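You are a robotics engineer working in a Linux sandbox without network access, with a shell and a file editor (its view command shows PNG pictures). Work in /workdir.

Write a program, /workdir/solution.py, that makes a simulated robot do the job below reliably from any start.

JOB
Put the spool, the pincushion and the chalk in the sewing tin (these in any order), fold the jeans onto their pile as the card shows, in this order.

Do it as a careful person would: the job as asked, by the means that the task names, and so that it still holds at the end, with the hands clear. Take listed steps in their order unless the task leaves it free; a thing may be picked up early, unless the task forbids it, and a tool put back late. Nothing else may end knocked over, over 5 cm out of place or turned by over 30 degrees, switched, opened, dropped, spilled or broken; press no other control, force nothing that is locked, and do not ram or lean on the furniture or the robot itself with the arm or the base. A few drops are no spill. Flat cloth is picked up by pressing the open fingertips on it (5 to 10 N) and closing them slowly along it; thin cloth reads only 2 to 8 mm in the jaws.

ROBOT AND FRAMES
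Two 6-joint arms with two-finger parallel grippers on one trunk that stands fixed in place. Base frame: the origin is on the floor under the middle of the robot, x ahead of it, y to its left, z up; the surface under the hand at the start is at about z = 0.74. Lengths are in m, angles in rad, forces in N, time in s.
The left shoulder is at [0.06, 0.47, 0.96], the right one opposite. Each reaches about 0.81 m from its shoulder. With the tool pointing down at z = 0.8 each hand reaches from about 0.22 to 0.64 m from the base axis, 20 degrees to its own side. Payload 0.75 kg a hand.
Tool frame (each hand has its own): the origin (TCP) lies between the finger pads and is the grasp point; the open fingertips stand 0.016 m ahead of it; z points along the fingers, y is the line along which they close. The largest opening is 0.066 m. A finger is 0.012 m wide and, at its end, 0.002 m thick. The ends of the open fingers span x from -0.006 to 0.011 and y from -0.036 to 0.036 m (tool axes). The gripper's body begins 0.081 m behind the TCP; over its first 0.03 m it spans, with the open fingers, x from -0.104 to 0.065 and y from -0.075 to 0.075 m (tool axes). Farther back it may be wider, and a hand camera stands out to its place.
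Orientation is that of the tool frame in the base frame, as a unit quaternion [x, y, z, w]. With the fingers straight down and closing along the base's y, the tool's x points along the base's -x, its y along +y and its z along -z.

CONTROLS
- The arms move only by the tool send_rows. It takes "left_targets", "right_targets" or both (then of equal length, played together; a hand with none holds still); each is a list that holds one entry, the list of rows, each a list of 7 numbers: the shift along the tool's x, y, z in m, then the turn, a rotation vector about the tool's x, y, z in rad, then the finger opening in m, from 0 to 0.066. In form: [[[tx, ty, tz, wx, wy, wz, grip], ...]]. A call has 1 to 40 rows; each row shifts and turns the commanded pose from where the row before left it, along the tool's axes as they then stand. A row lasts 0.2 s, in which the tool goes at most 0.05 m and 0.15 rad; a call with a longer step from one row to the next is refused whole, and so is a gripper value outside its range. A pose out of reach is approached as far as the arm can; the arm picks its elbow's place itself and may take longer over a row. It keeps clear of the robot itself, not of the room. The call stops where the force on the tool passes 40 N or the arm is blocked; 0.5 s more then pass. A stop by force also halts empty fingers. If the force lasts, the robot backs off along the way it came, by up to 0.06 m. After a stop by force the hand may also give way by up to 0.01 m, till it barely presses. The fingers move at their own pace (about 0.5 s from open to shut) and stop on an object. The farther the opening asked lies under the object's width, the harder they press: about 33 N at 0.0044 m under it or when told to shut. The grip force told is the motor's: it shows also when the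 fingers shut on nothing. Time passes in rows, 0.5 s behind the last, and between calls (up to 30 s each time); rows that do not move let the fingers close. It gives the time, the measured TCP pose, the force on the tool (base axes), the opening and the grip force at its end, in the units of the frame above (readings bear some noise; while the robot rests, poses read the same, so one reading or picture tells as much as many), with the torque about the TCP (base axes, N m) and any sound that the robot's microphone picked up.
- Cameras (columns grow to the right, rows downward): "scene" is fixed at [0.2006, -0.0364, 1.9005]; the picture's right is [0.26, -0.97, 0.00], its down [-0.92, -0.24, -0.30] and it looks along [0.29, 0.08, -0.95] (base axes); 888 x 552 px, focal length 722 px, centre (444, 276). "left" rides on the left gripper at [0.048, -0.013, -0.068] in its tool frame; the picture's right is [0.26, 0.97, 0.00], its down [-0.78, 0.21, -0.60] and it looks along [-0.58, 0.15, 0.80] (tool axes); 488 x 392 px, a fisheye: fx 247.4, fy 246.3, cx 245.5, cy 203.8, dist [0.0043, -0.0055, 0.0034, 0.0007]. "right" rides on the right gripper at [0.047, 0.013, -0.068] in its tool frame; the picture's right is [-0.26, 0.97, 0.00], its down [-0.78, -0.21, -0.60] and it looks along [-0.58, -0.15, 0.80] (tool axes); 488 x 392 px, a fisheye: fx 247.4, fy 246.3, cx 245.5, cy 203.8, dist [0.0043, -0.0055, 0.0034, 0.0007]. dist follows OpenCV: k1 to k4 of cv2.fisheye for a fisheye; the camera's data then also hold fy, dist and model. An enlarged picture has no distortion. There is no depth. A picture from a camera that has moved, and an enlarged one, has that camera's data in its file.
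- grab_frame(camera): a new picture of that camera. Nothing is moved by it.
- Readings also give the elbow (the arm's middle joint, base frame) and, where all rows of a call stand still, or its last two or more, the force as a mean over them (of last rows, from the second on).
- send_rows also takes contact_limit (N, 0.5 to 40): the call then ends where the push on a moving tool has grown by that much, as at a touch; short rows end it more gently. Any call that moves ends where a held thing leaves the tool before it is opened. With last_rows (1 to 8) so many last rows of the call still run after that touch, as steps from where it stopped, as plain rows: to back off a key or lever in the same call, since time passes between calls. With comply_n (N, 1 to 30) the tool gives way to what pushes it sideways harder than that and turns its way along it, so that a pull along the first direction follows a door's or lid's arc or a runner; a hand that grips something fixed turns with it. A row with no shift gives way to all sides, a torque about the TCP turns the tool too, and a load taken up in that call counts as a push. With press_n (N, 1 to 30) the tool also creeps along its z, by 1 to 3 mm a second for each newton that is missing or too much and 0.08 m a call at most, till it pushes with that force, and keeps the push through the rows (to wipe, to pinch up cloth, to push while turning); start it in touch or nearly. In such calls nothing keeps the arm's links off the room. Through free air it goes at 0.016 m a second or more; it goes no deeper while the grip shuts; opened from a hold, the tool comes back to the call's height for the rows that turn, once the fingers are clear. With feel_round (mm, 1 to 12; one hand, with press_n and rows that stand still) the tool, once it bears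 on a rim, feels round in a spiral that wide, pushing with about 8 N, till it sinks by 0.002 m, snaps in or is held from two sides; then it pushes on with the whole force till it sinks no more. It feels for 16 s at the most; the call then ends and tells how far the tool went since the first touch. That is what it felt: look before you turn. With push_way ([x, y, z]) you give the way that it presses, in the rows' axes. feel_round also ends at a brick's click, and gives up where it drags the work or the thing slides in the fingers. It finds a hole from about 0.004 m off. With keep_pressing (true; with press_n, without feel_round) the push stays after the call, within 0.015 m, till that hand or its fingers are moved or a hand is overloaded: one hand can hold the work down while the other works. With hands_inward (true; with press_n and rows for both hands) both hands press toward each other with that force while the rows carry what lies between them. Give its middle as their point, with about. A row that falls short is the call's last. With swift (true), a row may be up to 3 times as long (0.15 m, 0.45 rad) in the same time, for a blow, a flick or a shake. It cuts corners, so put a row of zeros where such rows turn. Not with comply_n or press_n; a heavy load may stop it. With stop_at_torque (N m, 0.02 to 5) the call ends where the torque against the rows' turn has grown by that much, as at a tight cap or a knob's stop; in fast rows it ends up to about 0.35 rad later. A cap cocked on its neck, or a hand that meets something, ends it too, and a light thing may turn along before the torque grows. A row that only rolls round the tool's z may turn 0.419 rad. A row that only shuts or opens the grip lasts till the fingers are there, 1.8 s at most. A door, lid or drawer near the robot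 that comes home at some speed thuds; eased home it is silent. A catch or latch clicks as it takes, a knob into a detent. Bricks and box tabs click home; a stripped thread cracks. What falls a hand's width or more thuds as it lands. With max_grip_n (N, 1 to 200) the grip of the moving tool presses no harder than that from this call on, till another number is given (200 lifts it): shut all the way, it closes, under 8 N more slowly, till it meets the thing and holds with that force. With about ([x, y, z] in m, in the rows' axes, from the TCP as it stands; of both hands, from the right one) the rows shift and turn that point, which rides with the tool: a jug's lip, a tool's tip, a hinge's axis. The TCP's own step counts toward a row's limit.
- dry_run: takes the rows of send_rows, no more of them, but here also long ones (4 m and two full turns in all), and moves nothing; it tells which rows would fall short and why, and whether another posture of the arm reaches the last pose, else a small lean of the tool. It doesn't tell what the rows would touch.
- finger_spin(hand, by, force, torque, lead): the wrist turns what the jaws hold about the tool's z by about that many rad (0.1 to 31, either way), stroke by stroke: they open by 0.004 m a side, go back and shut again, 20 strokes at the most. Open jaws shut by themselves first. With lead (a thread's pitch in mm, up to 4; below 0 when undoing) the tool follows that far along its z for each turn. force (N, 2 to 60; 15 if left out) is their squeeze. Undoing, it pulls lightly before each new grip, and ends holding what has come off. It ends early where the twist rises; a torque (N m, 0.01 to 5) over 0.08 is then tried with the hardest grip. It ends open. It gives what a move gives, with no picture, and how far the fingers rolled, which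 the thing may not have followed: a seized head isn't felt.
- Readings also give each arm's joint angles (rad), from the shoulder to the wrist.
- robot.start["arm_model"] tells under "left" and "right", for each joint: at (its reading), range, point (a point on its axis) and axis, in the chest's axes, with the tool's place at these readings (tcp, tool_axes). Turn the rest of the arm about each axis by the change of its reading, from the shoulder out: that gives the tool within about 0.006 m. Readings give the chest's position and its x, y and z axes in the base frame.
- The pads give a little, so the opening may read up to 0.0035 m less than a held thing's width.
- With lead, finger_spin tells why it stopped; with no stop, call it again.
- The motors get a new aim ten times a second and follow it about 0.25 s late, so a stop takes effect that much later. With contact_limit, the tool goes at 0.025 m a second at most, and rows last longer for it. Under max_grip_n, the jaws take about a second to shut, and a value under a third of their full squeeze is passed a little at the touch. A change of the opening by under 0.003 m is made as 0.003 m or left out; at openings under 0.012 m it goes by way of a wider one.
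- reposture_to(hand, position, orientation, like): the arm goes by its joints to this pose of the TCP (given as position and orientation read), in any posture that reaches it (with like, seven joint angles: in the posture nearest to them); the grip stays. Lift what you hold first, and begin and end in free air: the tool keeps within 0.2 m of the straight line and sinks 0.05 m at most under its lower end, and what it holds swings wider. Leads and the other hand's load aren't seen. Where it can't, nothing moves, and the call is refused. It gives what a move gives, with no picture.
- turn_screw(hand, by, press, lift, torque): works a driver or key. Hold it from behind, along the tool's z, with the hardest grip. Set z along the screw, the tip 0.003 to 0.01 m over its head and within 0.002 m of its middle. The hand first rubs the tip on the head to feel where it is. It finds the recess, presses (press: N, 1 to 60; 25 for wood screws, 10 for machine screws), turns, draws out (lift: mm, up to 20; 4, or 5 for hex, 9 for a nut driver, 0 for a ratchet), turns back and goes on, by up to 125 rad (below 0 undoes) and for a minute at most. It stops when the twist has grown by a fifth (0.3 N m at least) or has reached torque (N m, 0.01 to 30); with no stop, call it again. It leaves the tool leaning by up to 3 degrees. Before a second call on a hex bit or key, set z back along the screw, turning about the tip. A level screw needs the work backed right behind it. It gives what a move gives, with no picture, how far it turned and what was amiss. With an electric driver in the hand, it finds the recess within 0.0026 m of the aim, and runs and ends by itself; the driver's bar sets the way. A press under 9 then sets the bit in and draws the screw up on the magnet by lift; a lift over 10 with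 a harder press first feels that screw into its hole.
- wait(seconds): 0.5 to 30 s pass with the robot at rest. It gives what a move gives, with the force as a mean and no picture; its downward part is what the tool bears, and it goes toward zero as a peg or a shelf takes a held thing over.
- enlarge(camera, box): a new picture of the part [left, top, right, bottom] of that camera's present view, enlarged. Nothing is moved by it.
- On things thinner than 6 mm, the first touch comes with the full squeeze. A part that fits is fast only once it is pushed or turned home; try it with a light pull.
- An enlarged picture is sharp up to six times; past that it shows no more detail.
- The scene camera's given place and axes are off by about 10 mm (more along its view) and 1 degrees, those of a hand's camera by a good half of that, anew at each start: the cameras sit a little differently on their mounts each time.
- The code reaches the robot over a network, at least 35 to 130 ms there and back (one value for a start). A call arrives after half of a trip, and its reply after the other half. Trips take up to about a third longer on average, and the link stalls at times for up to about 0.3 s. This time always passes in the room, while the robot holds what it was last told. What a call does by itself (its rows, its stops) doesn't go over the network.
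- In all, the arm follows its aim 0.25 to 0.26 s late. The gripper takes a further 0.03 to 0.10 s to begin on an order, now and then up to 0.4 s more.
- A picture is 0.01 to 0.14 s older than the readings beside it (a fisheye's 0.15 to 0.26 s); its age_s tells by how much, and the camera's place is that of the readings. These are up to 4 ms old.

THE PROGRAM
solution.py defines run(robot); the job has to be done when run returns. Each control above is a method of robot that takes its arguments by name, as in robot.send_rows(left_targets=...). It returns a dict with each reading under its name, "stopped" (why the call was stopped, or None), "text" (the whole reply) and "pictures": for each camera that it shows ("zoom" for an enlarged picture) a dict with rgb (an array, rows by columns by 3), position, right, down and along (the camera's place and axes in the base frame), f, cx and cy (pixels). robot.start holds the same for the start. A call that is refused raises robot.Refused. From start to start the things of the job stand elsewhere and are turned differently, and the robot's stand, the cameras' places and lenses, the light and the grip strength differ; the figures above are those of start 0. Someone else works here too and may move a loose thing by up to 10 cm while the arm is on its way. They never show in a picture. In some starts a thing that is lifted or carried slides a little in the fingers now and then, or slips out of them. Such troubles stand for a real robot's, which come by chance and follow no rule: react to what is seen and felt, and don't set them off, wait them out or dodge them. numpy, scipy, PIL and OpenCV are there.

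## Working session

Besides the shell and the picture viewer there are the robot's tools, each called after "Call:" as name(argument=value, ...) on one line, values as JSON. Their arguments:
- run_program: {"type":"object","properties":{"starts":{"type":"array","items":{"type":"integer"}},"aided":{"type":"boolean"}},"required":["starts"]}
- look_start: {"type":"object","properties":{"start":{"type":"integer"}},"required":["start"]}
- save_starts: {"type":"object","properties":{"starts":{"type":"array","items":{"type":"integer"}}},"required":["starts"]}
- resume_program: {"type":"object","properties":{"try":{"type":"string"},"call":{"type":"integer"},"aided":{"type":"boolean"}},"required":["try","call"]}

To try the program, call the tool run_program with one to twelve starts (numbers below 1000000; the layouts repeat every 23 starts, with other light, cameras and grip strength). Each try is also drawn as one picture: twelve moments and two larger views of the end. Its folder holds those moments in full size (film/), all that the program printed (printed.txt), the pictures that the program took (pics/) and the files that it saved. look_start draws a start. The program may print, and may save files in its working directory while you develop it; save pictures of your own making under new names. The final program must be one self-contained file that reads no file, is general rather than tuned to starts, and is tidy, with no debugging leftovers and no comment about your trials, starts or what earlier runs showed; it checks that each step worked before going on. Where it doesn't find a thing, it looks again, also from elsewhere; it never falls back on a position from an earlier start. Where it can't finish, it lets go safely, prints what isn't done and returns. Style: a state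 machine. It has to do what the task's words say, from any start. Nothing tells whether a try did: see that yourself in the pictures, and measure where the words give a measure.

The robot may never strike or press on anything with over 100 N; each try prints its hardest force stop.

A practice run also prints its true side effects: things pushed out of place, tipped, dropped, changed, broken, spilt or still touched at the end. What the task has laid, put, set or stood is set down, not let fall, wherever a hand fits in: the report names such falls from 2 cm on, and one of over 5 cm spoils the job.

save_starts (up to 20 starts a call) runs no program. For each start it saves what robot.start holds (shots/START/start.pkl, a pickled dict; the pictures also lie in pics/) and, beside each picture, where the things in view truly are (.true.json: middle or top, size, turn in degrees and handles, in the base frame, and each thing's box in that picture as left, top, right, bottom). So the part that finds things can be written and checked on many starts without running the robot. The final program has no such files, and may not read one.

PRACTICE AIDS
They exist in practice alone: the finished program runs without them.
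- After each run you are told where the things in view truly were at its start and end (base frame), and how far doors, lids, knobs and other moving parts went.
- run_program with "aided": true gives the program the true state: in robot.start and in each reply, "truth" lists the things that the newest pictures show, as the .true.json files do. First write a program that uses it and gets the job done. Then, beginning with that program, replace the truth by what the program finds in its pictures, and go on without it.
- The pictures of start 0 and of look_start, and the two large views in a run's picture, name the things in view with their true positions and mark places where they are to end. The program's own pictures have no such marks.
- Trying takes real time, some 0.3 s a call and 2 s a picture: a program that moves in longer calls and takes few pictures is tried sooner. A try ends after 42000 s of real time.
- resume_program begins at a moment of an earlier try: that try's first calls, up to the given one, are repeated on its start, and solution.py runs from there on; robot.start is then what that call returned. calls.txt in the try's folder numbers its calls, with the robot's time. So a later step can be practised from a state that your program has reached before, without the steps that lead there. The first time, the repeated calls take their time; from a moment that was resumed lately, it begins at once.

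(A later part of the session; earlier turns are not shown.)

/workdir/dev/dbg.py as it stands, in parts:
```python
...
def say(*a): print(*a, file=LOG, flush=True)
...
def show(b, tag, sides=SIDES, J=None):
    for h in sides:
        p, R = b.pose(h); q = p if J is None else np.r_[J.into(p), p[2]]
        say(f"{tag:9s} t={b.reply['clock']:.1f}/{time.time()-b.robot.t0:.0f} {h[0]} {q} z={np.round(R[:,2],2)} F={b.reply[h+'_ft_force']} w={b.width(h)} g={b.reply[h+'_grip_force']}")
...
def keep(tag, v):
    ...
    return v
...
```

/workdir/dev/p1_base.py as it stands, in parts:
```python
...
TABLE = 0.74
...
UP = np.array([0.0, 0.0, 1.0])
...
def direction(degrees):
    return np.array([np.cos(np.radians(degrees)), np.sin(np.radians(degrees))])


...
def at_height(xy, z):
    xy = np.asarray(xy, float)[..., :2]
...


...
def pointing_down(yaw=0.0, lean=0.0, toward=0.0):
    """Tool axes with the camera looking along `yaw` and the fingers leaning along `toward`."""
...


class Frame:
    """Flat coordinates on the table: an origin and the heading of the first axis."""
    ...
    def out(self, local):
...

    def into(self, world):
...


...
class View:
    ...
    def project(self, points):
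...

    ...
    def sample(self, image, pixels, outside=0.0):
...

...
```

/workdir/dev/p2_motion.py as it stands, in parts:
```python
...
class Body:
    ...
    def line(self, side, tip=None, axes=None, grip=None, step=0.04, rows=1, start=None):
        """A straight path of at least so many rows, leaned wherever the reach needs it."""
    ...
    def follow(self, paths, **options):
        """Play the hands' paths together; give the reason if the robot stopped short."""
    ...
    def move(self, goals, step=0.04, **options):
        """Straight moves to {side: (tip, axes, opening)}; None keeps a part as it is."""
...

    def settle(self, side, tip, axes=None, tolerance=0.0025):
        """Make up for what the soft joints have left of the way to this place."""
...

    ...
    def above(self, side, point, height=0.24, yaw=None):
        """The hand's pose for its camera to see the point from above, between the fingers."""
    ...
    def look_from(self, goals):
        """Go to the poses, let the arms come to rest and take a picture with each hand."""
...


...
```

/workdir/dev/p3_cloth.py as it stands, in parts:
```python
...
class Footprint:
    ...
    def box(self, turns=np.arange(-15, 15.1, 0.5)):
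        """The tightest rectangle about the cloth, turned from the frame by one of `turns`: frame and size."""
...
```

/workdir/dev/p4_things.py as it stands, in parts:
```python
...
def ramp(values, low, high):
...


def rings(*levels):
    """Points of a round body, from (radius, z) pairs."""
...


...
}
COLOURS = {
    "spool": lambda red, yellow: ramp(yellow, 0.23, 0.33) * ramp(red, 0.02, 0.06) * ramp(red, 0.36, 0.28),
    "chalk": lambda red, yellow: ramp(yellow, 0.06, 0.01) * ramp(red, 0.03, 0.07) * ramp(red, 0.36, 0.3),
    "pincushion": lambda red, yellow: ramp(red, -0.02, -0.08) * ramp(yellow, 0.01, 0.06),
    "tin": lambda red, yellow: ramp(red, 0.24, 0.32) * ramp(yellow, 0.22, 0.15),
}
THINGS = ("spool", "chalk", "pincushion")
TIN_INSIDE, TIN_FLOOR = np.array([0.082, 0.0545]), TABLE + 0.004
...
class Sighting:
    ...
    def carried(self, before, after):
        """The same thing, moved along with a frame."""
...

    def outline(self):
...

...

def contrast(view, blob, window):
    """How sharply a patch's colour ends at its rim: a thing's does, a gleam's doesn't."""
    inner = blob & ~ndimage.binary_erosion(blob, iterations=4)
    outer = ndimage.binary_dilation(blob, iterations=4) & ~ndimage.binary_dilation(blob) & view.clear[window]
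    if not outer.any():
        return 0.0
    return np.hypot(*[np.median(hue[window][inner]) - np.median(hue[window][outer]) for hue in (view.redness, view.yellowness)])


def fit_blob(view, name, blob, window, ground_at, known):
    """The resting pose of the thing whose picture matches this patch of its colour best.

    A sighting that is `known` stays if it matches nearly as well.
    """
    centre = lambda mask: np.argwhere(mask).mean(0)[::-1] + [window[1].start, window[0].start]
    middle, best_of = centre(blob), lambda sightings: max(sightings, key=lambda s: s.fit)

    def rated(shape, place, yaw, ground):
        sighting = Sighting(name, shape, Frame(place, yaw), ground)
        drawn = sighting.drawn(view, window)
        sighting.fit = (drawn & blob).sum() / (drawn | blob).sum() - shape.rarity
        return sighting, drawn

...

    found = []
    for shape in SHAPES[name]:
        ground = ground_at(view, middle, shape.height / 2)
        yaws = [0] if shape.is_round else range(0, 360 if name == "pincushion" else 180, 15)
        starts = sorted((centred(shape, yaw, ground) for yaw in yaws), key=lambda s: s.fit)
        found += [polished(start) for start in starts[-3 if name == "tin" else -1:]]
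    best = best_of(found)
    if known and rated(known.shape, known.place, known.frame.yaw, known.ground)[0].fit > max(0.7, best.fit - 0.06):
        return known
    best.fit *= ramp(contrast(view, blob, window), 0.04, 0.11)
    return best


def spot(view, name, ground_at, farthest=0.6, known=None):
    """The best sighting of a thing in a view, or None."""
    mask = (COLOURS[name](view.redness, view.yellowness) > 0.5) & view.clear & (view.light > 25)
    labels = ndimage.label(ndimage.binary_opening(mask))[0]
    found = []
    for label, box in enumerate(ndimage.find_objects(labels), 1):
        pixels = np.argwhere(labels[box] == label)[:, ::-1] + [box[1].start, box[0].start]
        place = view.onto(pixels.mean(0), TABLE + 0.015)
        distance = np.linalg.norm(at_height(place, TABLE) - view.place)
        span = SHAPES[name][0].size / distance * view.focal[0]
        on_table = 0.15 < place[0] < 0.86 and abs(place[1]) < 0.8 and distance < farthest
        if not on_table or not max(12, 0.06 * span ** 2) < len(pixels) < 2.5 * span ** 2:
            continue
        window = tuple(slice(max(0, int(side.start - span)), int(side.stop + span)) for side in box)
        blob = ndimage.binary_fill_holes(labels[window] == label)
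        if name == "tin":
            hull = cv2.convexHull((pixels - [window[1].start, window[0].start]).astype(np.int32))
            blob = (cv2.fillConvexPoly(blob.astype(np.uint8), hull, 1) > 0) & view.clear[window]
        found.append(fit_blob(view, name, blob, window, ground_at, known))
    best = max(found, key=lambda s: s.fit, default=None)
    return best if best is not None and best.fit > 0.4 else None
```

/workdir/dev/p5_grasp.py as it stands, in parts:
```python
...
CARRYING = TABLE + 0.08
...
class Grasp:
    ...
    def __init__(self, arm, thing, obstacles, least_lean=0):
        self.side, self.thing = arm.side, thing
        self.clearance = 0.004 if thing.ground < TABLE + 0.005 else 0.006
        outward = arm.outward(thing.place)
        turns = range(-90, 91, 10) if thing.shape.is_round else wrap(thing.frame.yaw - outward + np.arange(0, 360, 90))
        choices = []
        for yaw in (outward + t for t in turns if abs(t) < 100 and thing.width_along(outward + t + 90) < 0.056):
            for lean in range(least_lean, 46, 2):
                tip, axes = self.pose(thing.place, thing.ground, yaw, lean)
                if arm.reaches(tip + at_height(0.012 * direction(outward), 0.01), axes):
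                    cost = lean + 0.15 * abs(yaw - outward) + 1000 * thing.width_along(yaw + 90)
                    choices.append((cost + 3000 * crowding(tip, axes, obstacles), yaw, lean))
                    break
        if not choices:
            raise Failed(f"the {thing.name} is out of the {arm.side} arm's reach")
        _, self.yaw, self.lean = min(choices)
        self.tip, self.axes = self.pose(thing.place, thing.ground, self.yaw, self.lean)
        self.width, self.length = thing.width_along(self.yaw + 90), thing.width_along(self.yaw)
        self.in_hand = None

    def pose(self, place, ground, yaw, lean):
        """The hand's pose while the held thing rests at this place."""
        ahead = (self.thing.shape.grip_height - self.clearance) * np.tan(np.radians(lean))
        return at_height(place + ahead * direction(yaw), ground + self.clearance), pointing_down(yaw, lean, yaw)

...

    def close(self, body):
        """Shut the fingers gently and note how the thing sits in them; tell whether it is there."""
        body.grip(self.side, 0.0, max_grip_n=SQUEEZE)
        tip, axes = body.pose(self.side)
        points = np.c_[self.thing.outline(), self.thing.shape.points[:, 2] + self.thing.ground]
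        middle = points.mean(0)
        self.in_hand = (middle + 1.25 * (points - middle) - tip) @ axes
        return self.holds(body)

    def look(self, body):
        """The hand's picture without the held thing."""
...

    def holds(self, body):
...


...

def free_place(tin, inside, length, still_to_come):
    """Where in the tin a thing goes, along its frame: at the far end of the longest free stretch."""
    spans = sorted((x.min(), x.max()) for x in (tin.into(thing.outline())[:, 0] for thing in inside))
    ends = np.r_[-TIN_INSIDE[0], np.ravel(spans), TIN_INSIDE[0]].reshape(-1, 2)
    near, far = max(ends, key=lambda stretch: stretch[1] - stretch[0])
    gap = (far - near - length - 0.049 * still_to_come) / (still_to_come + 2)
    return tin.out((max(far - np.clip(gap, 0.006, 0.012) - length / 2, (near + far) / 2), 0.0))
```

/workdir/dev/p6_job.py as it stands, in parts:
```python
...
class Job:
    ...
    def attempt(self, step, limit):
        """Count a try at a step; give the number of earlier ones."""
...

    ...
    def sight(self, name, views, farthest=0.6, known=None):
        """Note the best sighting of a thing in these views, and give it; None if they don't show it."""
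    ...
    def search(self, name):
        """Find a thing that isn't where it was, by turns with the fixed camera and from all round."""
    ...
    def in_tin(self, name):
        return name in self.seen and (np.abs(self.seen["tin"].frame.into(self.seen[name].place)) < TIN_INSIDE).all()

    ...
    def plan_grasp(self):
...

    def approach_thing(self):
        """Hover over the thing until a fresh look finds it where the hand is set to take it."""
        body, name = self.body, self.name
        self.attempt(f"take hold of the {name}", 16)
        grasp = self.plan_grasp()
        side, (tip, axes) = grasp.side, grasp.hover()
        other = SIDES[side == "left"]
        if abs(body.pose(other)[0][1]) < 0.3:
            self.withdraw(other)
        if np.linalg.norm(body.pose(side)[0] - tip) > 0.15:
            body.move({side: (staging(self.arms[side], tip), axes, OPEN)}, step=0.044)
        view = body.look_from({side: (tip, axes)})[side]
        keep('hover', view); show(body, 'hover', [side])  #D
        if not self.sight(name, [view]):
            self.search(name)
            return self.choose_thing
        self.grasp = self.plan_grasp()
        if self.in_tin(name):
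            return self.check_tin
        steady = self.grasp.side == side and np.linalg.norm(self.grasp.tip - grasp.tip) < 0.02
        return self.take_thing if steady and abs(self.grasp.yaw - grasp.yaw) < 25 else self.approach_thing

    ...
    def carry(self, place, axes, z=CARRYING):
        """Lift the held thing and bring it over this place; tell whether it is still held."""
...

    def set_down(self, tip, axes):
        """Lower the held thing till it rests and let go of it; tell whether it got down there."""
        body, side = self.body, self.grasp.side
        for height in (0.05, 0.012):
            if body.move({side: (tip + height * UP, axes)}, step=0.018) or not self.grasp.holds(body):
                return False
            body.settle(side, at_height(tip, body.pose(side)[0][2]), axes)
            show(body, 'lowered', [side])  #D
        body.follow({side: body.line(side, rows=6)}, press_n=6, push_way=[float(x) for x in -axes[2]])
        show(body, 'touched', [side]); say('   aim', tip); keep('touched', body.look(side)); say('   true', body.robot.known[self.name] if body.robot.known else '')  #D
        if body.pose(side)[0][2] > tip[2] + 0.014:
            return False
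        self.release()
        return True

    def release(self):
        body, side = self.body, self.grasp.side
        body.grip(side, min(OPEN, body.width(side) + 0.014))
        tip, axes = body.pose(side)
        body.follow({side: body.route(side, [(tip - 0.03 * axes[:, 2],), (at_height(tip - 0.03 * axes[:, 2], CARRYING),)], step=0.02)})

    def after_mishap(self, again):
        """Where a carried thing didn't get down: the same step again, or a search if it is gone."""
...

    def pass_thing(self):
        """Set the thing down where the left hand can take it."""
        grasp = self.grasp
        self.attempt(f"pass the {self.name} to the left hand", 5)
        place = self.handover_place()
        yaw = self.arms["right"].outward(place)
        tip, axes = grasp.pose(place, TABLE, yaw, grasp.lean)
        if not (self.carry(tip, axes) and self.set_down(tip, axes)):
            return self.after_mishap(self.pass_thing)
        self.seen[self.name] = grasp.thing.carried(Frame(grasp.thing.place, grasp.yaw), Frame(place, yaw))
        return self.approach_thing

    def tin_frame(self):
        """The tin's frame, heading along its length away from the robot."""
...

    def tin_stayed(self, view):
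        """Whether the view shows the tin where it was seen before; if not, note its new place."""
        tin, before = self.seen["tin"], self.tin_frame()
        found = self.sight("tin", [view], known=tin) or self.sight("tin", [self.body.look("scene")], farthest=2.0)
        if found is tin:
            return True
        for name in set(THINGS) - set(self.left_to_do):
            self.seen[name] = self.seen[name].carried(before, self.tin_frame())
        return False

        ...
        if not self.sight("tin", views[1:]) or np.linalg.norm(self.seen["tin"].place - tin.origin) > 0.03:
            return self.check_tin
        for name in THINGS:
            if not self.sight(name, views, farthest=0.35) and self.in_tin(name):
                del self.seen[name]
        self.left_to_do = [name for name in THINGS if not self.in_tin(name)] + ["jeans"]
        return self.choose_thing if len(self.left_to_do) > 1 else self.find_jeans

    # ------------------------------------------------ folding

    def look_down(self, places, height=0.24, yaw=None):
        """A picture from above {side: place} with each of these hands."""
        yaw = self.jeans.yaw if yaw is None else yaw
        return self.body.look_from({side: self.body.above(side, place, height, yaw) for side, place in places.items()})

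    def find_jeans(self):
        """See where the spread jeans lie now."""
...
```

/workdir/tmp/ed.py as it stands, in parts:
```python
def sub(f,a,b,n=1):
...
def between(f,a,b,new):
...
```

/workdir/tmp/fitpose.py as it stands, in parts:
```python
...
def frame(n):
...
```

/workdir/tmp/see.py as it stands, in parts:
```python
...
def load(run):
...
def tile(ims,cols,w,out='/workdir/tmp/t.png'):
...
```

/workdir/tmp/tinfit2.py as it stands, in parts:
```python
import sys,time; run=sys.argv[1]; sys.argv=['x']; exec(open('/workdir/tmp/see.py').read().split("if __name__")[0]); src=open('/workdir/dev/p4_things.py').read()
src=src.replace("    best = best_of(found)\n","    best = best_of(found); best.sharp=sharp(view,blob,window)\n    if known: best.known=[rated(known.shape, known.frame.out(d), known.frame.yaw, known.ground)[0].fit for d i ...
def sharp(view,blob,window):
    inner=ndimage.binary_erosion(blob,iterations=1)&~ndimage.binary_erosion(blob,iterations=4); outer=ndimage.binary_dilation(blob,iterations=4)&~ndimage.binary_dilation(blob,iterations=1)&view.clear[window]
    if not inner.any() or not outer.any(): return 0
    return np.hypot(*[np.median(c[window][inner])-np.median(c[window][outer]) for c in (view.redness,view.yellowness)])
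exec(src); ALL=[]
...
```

View /workdir/tmp/t.png

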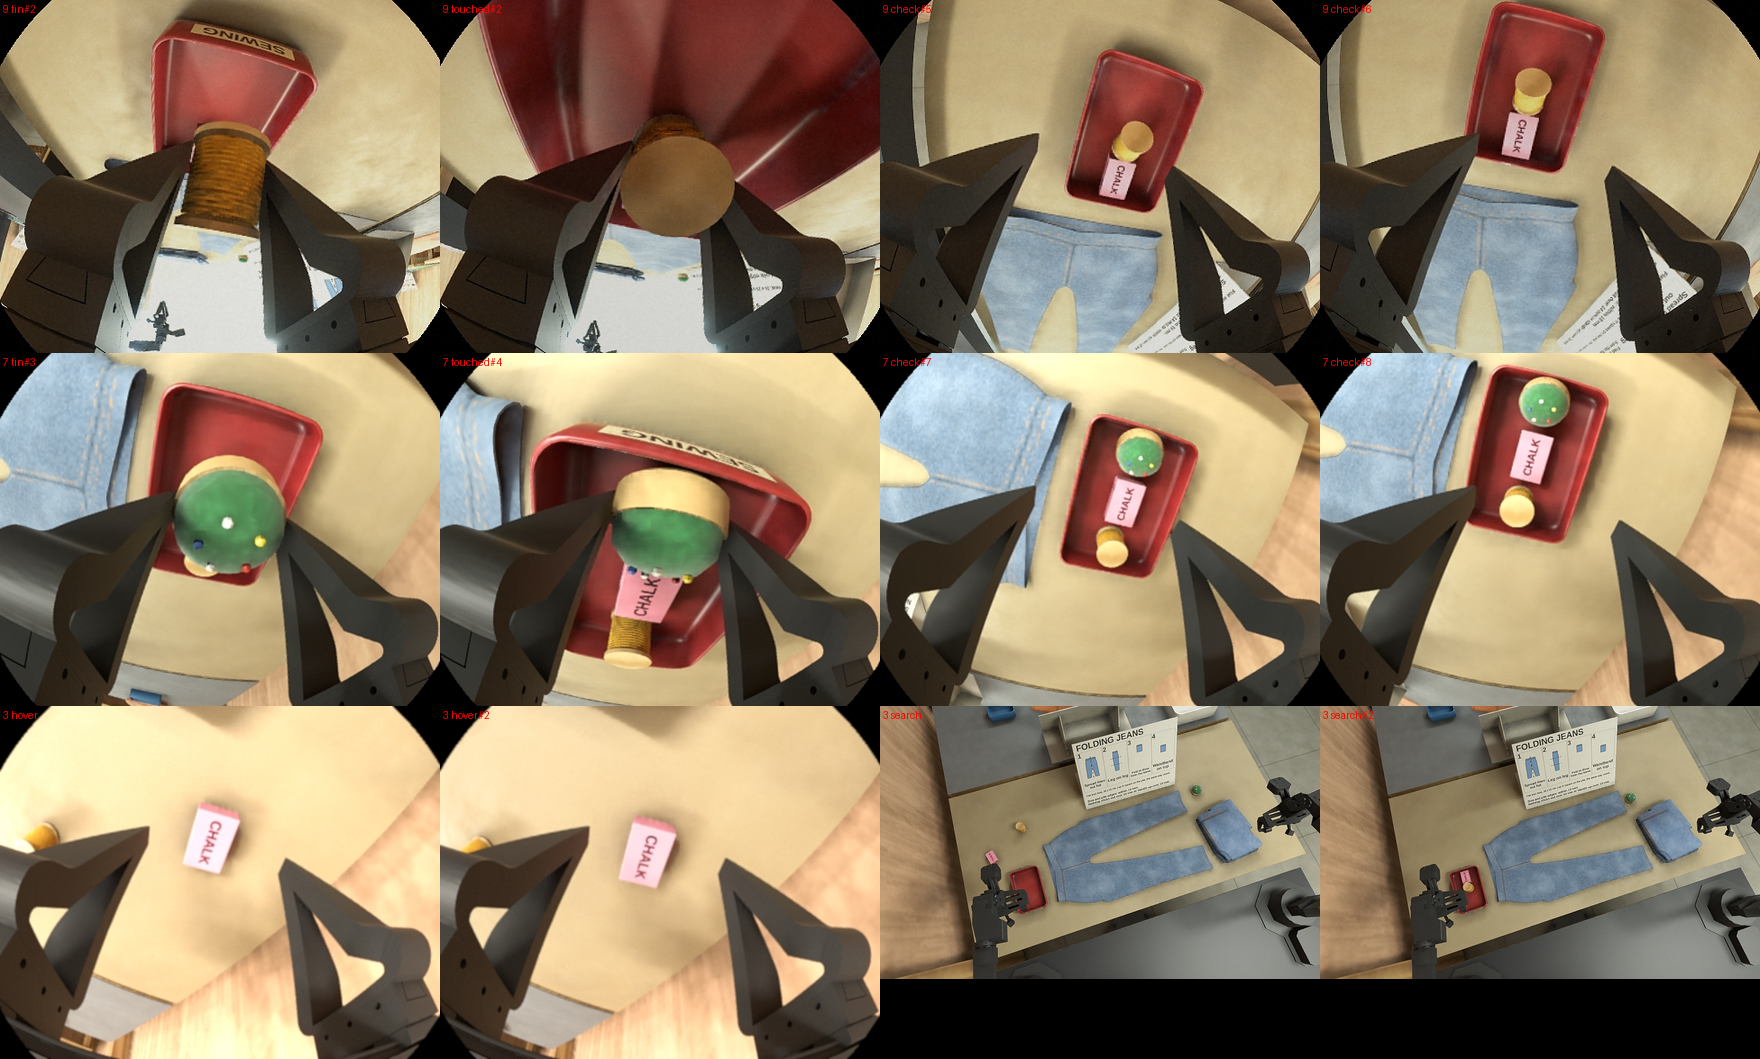

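```bash
cd /workdir && cat tmp/spot.py | head -40; cat tmp/ed.py; cat > tmp/q.py <<'E'
import sys
sys.argv=['x']
src=open('/workdir/tmp/see.py').read().split("if __name__")[0]
exec(src); exec(open('/workdir/dev/p4_things.py').read())
vs,extra=load('014_start3')
ims=[]
for k in ('hover','hover#2'):
    v=vs[k]; print(k, v.smooth[150,235], v.smooth[160,232],v.smooth[130,225], v.smooth[150,290], v.redness[130,225], v.yellowness[130,225], v.redness[150,290], v.yellowness[150,290])
    m=COLOURS['chalk'](v.redness,v.yellowness); ims+=[(k,v.rgb),(k,np.dstack([m*255]*3).astype(np.uint8))]
    s=spot(v,'chalk',lambda *a:TABLE); print(s and s.fit)
vs,extra=load('014_start9')
for k in ('check#5','check#6'):
    v=vs[k]
    m=COLOURS['spool'](v.redness,v.yellowness); ims+=[(k,v.rgb),(k,np.dstack([m*255]*3).astype(np.uint8))]
tile(ims,4,440)
E
python3 tmp/q.py
```

```text
import sys,time; names=sys.argv[1].split(','); sys.argv=['x']; exec(open('/workdir/tmp/see.py').read().split("if __name__")[0]); exec(open('/workdir/tmp/gaps.py').read().split("if __name__")[0].replace("dev/p1","/workdir/dev/p1")); exec(open('/workdir/dev/p4_things.py').read())
np.set_printoptions(precision=1,suppress=True,linewidth=200)
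for name in names:
  rows=[]; t0=time.time(); n=0
  for run in sorted(glob.glob('runs/011_start*')):
    s=int(run.split('start')[1]); vs,_=load(run[5:]); T=truth(s)['sewing tin' if name=='tin' else name]; out=[]
    for k,v in vs.items():
        if not k.startswith('cal'): continue
        f=spot(v,name,lambda *a:TABLE); n+=1
        if f is None: continue
        e=(f.place-T['centre'][:2])*1000; d=np.linalg.norm(v.place-T['centre']); dy=wrap(f.frame.yaw-T['yaw']+(90 if name=='tin' else 0),180) if not f.shape.is_round else 0
        rows.append((np.hypot(*e),f.fit,d,SHAPES[name].index(f.shape),abs(dy))); out.append((f.fit,f'{k[3:]} f{f.fit:.2f} d{d:.2f} s{rows[-1][3]} e{e[0]:.0f},{e[1]:.0f},{dy:.0f}'))
    out.sort(reverse=True); print(name,s,len(out),' | '.join(o[1] for o in out[:2]+out[2:][-1:]))
  r=np.array(rows); print('  err',np.percentile(r[:,0],[50,90,100]),'time',(time.time()-t0)/n)
def sub(f,a,b,n=1):
    f='/workdir/dev/'+f; s=open(f).read(); assert a in s,(f,a); open(f,'w').write(s.replace(a,b) if n==0 else s.replace(a,b,n))
def between(f,a,b,new):
    f='/workdir/dev/'+f; s=open(f).read(); i=s.index(a); j=s.index(b,i+1) if b else len(s); open(f,'w').write(s[:i]+new+s[j:])
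hover [252.816   216.28412 226.02254] [221.52628 160.03545 168.21826] [254.62566 241.38564 251.38626] [253.9968  222.88637 166.71602] 0.026165465 -0.019890979 0.06389711 0.1405656
None
hover#2 [254.45259 219.58794 228.02052] [210.579   152.21005 159.2491 ] [243.0658  157.571   161.01312] [237.49689 203.75201 151.47162] 0.20820053 -0.010475623 0.07478107 0.14314626
0.9247341913822048
```

View /workdir/tmp/t.png

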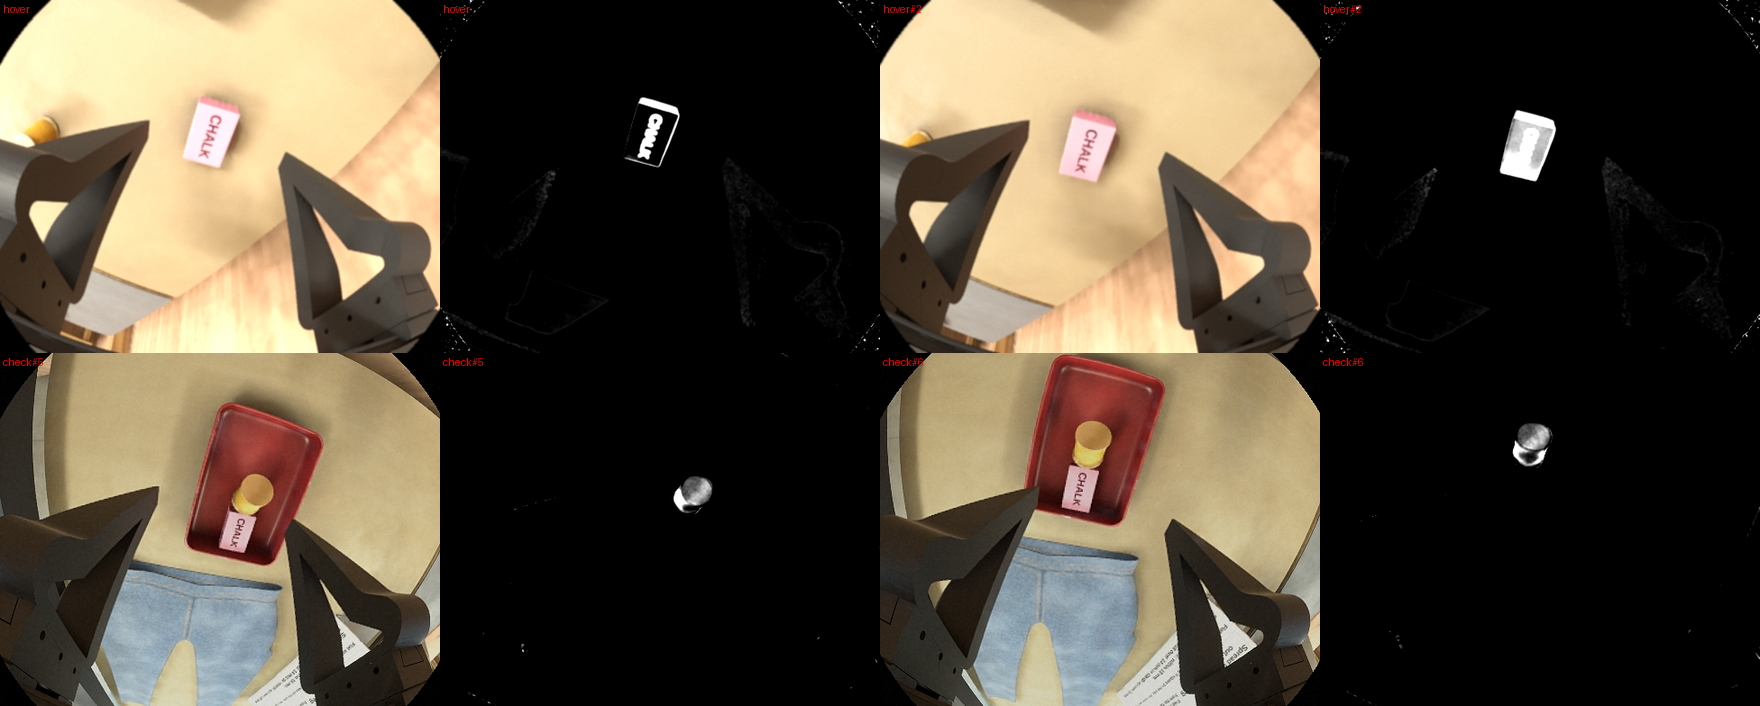

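```bash
cd /workdir && cp -r dev tmp/dev_014 && cat > tmp/e1.py <<'E'
exec(open('/workdir/tmp/ed.py').read())
between('p4_things.py','COLOURS = {','THINGS =','''# Each test takes redness, yellowness and light. In glare the red is clipped, so less of it is asked for.
COLOURS = {
    "spool": lambda red, yellow, light: (ramp(yellow, 0.23, 0.33) * ramp(red, 0.36, 0.28)
                                         * ramp(red + 0.04 * ramp(light, 170, 190), 0.02, 0.06)),
    "chalk": lambda red, yellow, light: (ramp(yellow, 0.06, 0.01) * ramp(red, 0.36, 0.3)
                                         * ramp(red + 0.045 * ramp(light, 225, 240) * (yellow < -0.003), 0.03, 0.07)),
    "pincushion": lambda red, yellow, light: ramp(red, -0.02, -0.08) * ramp(yellow, 0.01, 0.06),
    "tin": lambda red, yellow, light: ramp(red, 0.24, 0.32) * ramp(yellow, 0.22, 0.15),
}
''')
sub('p4_things.py','''def contrast(''','''def coloured_like(view, name):
    return (COLOURS[name](view.redness, view.yellowness, view.light) > 0.5) & view.clear & (view.light > 25)


def covers_tin_floor(view, place):
    """Whether anything, standing or lying, hides the tin's floor at this place."""
    pixels = view.project(rings((0.006, 0.0), (0.012, 0.0)) + at_height(place, TIN_FLOOR + 0.015))
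    return view.sample(view.clear & (view.light > 40) & ~coloured_like(view, "tin"), pixels).mean() > 0.6


def contrast(''')
sub('p4_things.py','''    mask = (COLOURS[name](view.redness, view.yellowness) > 0.5) & view.clear & (view.light > 25)
    labels = ndimage.label(ndimage.binary_opening(mask))[0]
''','''    labels = ndimage.label(ndimage.binary_opening(coloured_like(view, name)))[0]
''')
# the tin's check with a held thing no longer needs `known`
sub('p4_things.py','''def fit_blob(view, name, blob, window, ground_at, known):
    """The resting pose of the thing whose picture matches this patch of its colour best.

    A sighting that is `known` stays if it matches nearly as well.
    """
''','''def fit_blob(view, name, blob, window, ground_at, known):
    """The resting pose of the thing whose picture matches this patch of its colour best.

    A sighting that is `known` stays if it matches nearly as well, or lies close by and matches fairly.
    """
''')
sub('p4_things.py','''    if known and rated(known.shape, known.place, known.frame.yaw, known.ground)[0].fit > max(0.7, best.fit - 0.06):
        return known
''','''    if known:
        slack = 0.25 if np.linalg.norm(best.place - known.place) < 0.018 else 0.06
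        if rated(known.shape, known.place, known.frame.yaw, known.ground)[0].fit > max(0.7, best.fit - slack):
            return known
''')
# grasp
sub('p5_grasp.py','''        self.clearance = 0.004 if thing.ground < TABLE + 0.005 else 0.006
''','')
sub('p5_grasp.py','self.pose(thing.place, thing.ground, yaw, lean)','self.pose(yaw, lean)')
sub('p5_grasp.py','self.pose(thing.place, thing.ground, self.yaw, self.lean)','self.pose(self.yaw, self.lean)')
between('p5_grasp.py','    def pose(self, place','    def close(','''    def pose(self, yaw, lean):
        """The hand's pose with its fingertips just off the ground and its pads on the thing."""
        thing = self.thing
        clearance = 0.004 if thing.ground < TABLE + 0.005 else 0.006
        ahead = (thing.shape.grip_height - clearance) * np.tan(np.radians(lean))
        return at_height(thing.place + ahead * direction(yaw), thing.ground + clearance), pointing_down(yaw, lean, yaw)

    def hover(self, height):
        return self.tip + at_height(-0.03 * direction(self.yaw), height), self.axes

    def tip_for(self, place, ground, yaw):
        """Where the fingertips are while the held thing rests at this place."""
        ahead = (self.tip[:2] - self.thing.place) @ direction(self.yaw)
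        return at_height(place + ahead * direction(yaw), ground + self.tip[2] - self.thing.ground)

    def thing_at(self, place, yaw):
        return self.thing.carried(Frame(self.thing.place, self.yaw), Frame(place, yaw))

''')
sub('p5_grasp.py','''        tip, axes = body.pose(self.side)
        points = np.c_[self.thing.outline(), self.thing.shape.points[:, 2] + self.thing.ground]
        middle = points.mean(0)
        self.in_hand = (middle + 1.25 * (points - middle) - tip) @ axes
''','''        self.tip, self.axes = body.pose(self.side)
        points = np.c_[self.thing.outline(), self.thing.shape.points[:, 2] + self.thing.ground]
        middle = points.mean(0)
        self.in_hand = (middle + 1.25 * (points - middle) - self.tip) @ self.axes
''')
between('p5_grasp.py','def free_place(',None,'''def free_stretch(tin, inside):
    """The near and the far end, along the tin's frame, of the longest stretch that is still free."""
    spans = sorted((x.min(), x.max()) for x in (tin.into(thing.outline())[:, 0] for thing in inside))
    ends = np.r_[-TIN_INSIDE[0], np.ravel(spans), TIN_INSIDE[0]].reshape(-1, 2)
    return max(ends, key=lambda stretch: stretch[1] - stretch[0])
''')
# job
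sub('p6_job.py','''        self.attempt(f"take hold of the {name}", 16)
        grasp = self.plan_grasp()
        side, (tip, axes) = grasp.side, grasp.hover()
''','''        earlier = self.attempt(f"take hold of the {name}", 16)
        grasp = self.plan_grasp()
        side, (tip, axes) = grasp.side, grasp.hover(0.075 + 0.01 * (earlier // 2 % 3))
''')
between('p6_job.py','    def set_down(','    def release(','''    def set_down(self, entry, tip, axes, slack):
        """Lower the held thing at `entry`, shift it to `tip` and let go once it rests there.

        Tell whether it did: it is kept if it meets something more than `slack` above its place.
        """
        body, side = self.body, self.grasp.side
        for goal in (entry + 0.05 * UP, entry + 0.012 * UP, tip + 0.012 * UP):
            if np.linalg.norm(goal - body.pose(side)[0]) > 0.007:
                if body.move({side: (goal, axes)}, step=0.015) or not self.grasp.holds(body):
                    return False
                body.settle(side, at_height(goal, body.pose(side)[0][2]), axes)
            show(body, 'lowered', [side])  #D
        body.follow({side: body.line(side, rows=10)}, press_n=6, push_way=[float(x) for x in -axes[2]])
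        show(body, 'touched', [side]); say('   aim', tip); keep('touched', body.look(side)); say('   true', body.robot.known[self.name] if body.robot.known else '')  #D
        if body.pose(side)[0][2] > tip[2] + slack or not self.grasp.holds(body):
            return False
        self.release()
        return True

''')
sub('p6_job.py','''        tip, axes = grasp.pose(place, TABLE, yaw, grasp.lean)
        if not (self.carry(tip, axes) and self.set_down(tip, axes)):
            return self.after_mishap(self.pass_thing)
        self.seen[self.name] = grasp.thing.carried(Frame(grasp.thing.place, grasp.yaw), Frame(place, yaw))
''','''        tip, axes = grasp.tip_for(place, TABLE, yaw), pointing_down(yaw, grasp.lean, yaw)
        if not (self.carry(tip, axes) and self.set_down(tip, tip, axes, slack=0.03)):
            return self.after_mishap(self.pass_thing)
        self.seen[self.name] = grasp.thing_at(place, yaw)
''')
between('p6_job.py','    def tin_stayed(','    # ------------------------------------------------ folding','''    def sight_tin(self, views, **options):
        """Look for the tin; if it is seen elsewhere than before, what is in it has gone along."""
        before, inside = self.tin_frame(), [name for name in THINGS if self.in_tin(name)]
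        found = self.sight("tin", views, **options)
        for name in inside:
            self.seen[name] = self.seen[name].carried(before, self.tin_frame())
        return found

    def stow_thing(self):
        """Bring the thing over the tin, see that this hasn't moved and set the thing down in it.

        It goes down where there is room to spare. If more are to come, it is then moved up to the far end.
        """
        grasp, tin, known = self.grasp, self.tin_frame(), self.seen["tin"]
        self.attempt(f"bring the {self.name} over the tin", 12)
        lean = min(grasp.lean, max(26, grasp.lean - 12))
        axes = pointing_down(tin.yaw, lean, tin.yaw)
        if not self.carry(tin.out((-0.035 - 0.001 * lean, 0.0)), axes, CARRYING + 0.02):
            return self.after_mishap(self.stow_thing)
        view = grasp.look(self.body)
        keep('tin', view)  #D
        found = self.sight_tin([view], known=known) or self.sight_tin([self.body.look("scene")], farthest=2.0)
        if found is not known:
            return self.stow_thing
        earlier = self.attempt(f"put the {self.name} in the tin", 6)
        stowed = [self.seen[name] for name in THINGS if name not in self.left_to_do]
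        near, far = free_stretch(tin, stowed) + np.array([0.5, -0.5]) * grasp.length
        entry = max(far - 0.025, (near + far) / 2) + (0.0, -0.008, 0.008)[earlier % 3]
        end = max(entry, far - 0.003) if len(stowed) < len(THINGS) - 1 else entry
        say('   slot', round(near, 3), round(entry, 3), round(end, 3), round(far, 3), [(s.name, tin.into(s.place)) for s in stowed])  #D
        tips = [grasp.tip_for(tin.out((along, 0.0)), TIN_FLOOR, tin.yaw) for along in (entry, end)]
        if not self.set_down(*tips, axes, slack=0.006 + 0.006 * earlier):
            return self.after_mishap(self.stow_thing)
        self.seen[self.name] = grasp.thing_at(tin.out((end, 0.0)), tin.yaw)
        return self.check_tin

    def check_tin(self):
        """Look into the tin from above and note which of the things are in it."""
        self.attempt("get all three things into the tin", 14)
        if "tin" not in self.seen:
            self.search("tin")
        tin = self.tin_frame()
        views = [self.body.look_from({"left": self.body.above("left", tin.out(aim), 0.25, tin.yaw)})["left"]
                 for aim in ((-0.01, -0.05), (0.03, 0.0))]
        for v in views: keep('check', v)  #D
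        if not self.sight_tin(views[1:]):
            del self.seen["tin"]
        if "tin" not in self.seen or np.linalg.norm(self.seen["tin"].place - tin.origin) > 0.03:
            return self.check_tin
        for name in THINGS:
            if not self.sight(name, views, farthest=0.35) and self.in_tin(name):
                say('   covers', name, [covers_tin_floor(view, self.seen[name].place) for view in views])  #D
                if not any(covers_tin_floor(view, self.seen[name].place) for view in views):
                    del self.seen[name]
        self.left_to_do = [name for name in THINGS if not self.in_tin(name)] + ["jeans"]
        return self.choose_thing if len(self.left_to_do) > 1 else self.find_jeans

''')
sub('p6_job.py','''        return name in self.seen and (np.abs(''','''        return name in self.seen and "tin" in self.seen and (np.abs(''')
E
python3 tmp/e1.py && sed -i 's/v.redness,v.yellowness)/v.redness,v.yellowness,v.light)/' tmp/q.py && cat >> tmp/q.py <<'E'
for k in ('check#5','check#6'):
    v=vs[k]; s=spot(v,'spool',lambda *a:TIN_FLOOR); print(s and (s.fit,s.place), covers_tin_floor(v,np.array([.4598,.4085])), covers_tin_floor(v,np.array([.4598,.46])))
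E
python3 tmp/q.py; sed -i 's/def spot(view, name, ground_at, farthest=0.6, known=None)/&/' dev/p4_things.py; python3 tmp/spot.py spool,chalk 2>&1 | grep err; cat tmp/spot_scene.py | head -20
```

```text
hover [252.816   216.28412 226.02254] [221.52628 160.03545 168.21826] [254.62566 241.38564 251.38626] [253.9968  222.88637 166.71602] 0.026165465 -0.019890979 0.06389711 0.1405656
0.8886610020509815
hover#2 [254.45259 219.58794 228.02052] [210.579   152.21005 159.2491 ] [243.0658  157.571   161.01312] [237.49689 203.75201 151.47162] 0.20820053 -0.010475623 0.07478107 0.14314626
0.9277513301596192
None True False
None True False
  err [ 7.3 15.5 20.8] time 0.03861891781842267
  err [ 7.8 14.  22. ] time 0.036456284699616606
import sys,time; sys.argv=['x']; exec(open('/workdir/tmp/see.py').read().split("if __name__")[0]); exec(open('/workdir/tmp/gaps.py').read().split("if __name__")[0]); exec(open('/workdir/dev/p4_things.py').read())
for name in ('spool','chalk','pincushion','tin'):
    out=[]
    for n in range(40):
        v=View(pickle.load(open(f'shots/{n}/start.pkl','rb'))['pictures']['scene']); T=truth(n).get('sewing tin' if name=='tin' else name)
        f=spot(v,name,lambda *a:TABLE,2.0)
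        out.append(f'{n}:'+('-' if f is None else f"{f.fit:.2f}/{np.linalg.norm(f.place-T['centre'][:2])*1000:.0f}" if T else '?'))
    print(name,' '.join(out))
```

```bash
cd /workdir && cat > tmp/land.py <<'E'
import sys,re,ast,glob,numpy as np
np.set_printoptions(precision=1,suppress=True,linewidth=200)
rows=[]
for f in sorted(g for r in sys.argv[1:] for g in glob.glob(f'/workdir/runs/{r}_start*/log.txt')):
    T=open(f).read()
    try:
        J=lambda tag:np.array(ast.literal_eval(re.findall(rf'^{tag} +JEANS (\[\[.*\]\])',T,re.M)[-1]))
        top=lambda tag:float(re.findall(rf'^{tag} +JEANS.* top (\S+)',T,re.M)[-1])
        nums=lambda s:np.array([float(x) for x in re.findall(r'-?\d+\.\d*(?:e-?\d+)?',s)])*1000
        b,fi=J('bundle'),J('final')
        size=nums(re.findall(r'^   bundle (.*)',T,re.M)[-1])[-2:]
        pile=nums(re.findall(r'^   pile (.*)',T,re.M)[-1])
        held=nums(re.findall(r'held in bundle (.*)',T)[-1]); box=nums(re.findall(r'final box (.*)',T)[-1])
        down=nums(re.findall(r'^Bdown.* r (\[.*?\])',T,re.M)[-1])
    except Exception as e: print(f,'-'); continue
    d=fi-b; pt=pile[-3:-1]
    print(f.split('/')[3][4:].ljust(8),'size',size,'held',held[:2],'tail',held[4:6],'down',down[:2]-held[:2],'| shift waist',d[2:5,:2].mean(0),'hem',d[:2,:2].mean(0),'mid',d[5,:2],'| ptrue',pt,round(pile[-1]/1000,1),'box',box[:4],'top',round(top('bundle')*1000-740),round(top('final')*1000-792))
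    rows.append(np.r_[d[2:5,:2].mean(0),d[:2,:2].mean(0),d[5,:2],pt])
r=np.array(rows); print('mean',r.mean(0),'sd',r.std(0))
E
python3 tmp/land.py 014
```

```text
start0   size [231.7 186.2] held [72.6 -5.2] tail [-6.  3.] down [ 8.1 -1.9] | shift waist [11.3  3.3] hem [ 3. 11.] mid [12  7] | ptrue [ 2.9 -0.1] 1.6 box [  2.  -2. 248. 196.] top 52 43
start1   size [233.  181.9] held [73.2  1.2] tail [-10.2  -8. ] down [ 7.2 -1.2] | shift waist [ 4.  -9.7] hem [-4.5  7. ] mid [2 1] | ptrue [ 4.6 -6.7] 1.0 box [  1.   4. 246. 184.] top 54 49
start10  size [232.  176.5] held [71.7 -2.9] tail [-8.1 -4. ] down [6.9 0.3] | shift waist [ 6.3 -2.7] hem [-1.5  5.5] mid [1 4] | ptrue [-3.8 -2.9] 2.7 box [  5.    0.8 250.  182.3] top 55 47
start11  size [236.4 185.1] held [71.5 -0.8] tail [-12.1  10. ] down [ 7.4 -2.4] | shift waist [11.7 -3.7] hem [-3.5  2.5] mid [9 1] | ptrue [ 5.4 -2.4] 0.1 box [  1.   6. 246. 188.] top 58 47
start14  size [238.1 180.3] held [76.2 -0.2] tail [-7.9 -7. ] down [ 8.3 -0.2] | shift waist [ 2.3 -8.7] hem [-7.5 -9.5] mid [ 1 -9] | ptrue [ 2.2 -7.9] 1.6 box [ -0.8  -1.  246.3 186. ] top 52 44
start16  size [231.2 184.4] held [73. -3.] tail [-8.1 -2. ] down [ 6.9 -0.9] | shift waist [20.3  0. ] hem [ 6. -2.] mid [17  0] | ptrue [5.7 1.1] 3.4 box [  2.   1. 252. 182.] top 51 45
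start20  size [236.3 181.8] held [79.1 -5.1] tail [-3.7  5. ] down [ 7.2 -0.1] | shift waist [ -7.7 -11.7] hem [-24.5  -1. ] mid [-8 -6] | ptrue [-3.9 -9. ] 2.5 box [  1.   5. 246. 186.] top 56 47
start22  size [237.4 179.9] held [79.3 -2.9] tail [-7.9 -5. ] down [10.3 -3. ] | shift waist [10.7  0.3] hem [ 5. 16.] mid [11 12] | ptrue [ 1.3 -0.5] 1.5 box [  5.   5. 250. 186.] top 53 50
start3   size [242. 186.] held [77.5 -0.9] tail [-2.6 -6. ] down [11.6 -1.8] | shift waist [13. -7.] hem [6.5 5.5] mid [16  5] | ptrue [-1.4 -1.9] 2.0 box [  9.    6.9 262.  190.3] top 53 51
start7   size [236. 178.] held [76.4 -1. ] tail [-8.5  1. ] down [7.7 0.8] | shift waist [5.7 2.7] hem [ 2.5 10.5] mid [6 8] | ptrue [ 0.1 -2.2] 0.6 box [  2.   2. 248. 184.] top 54 48
start8   size [232. 178.] held [77.2 -6.1] tail [-7.8 -1. ] down [ 5.2 -0.1] | shift waist [ 4. -3.] hem [ 0.5 13. ] mid [2 5] | ptrue [ 2.1 -3.5] 1.1 box [  0.   2. 244. 184.] top 55 46
/workdir/runs/014_start9/log.txt -
mean [ 7.4 -3.6 -1.6  5.3  6.3  2.5  1.4 -3.3] sd [6.9 4.8 8.4 7.1 7.2 5.8 3.2 3.1]
```

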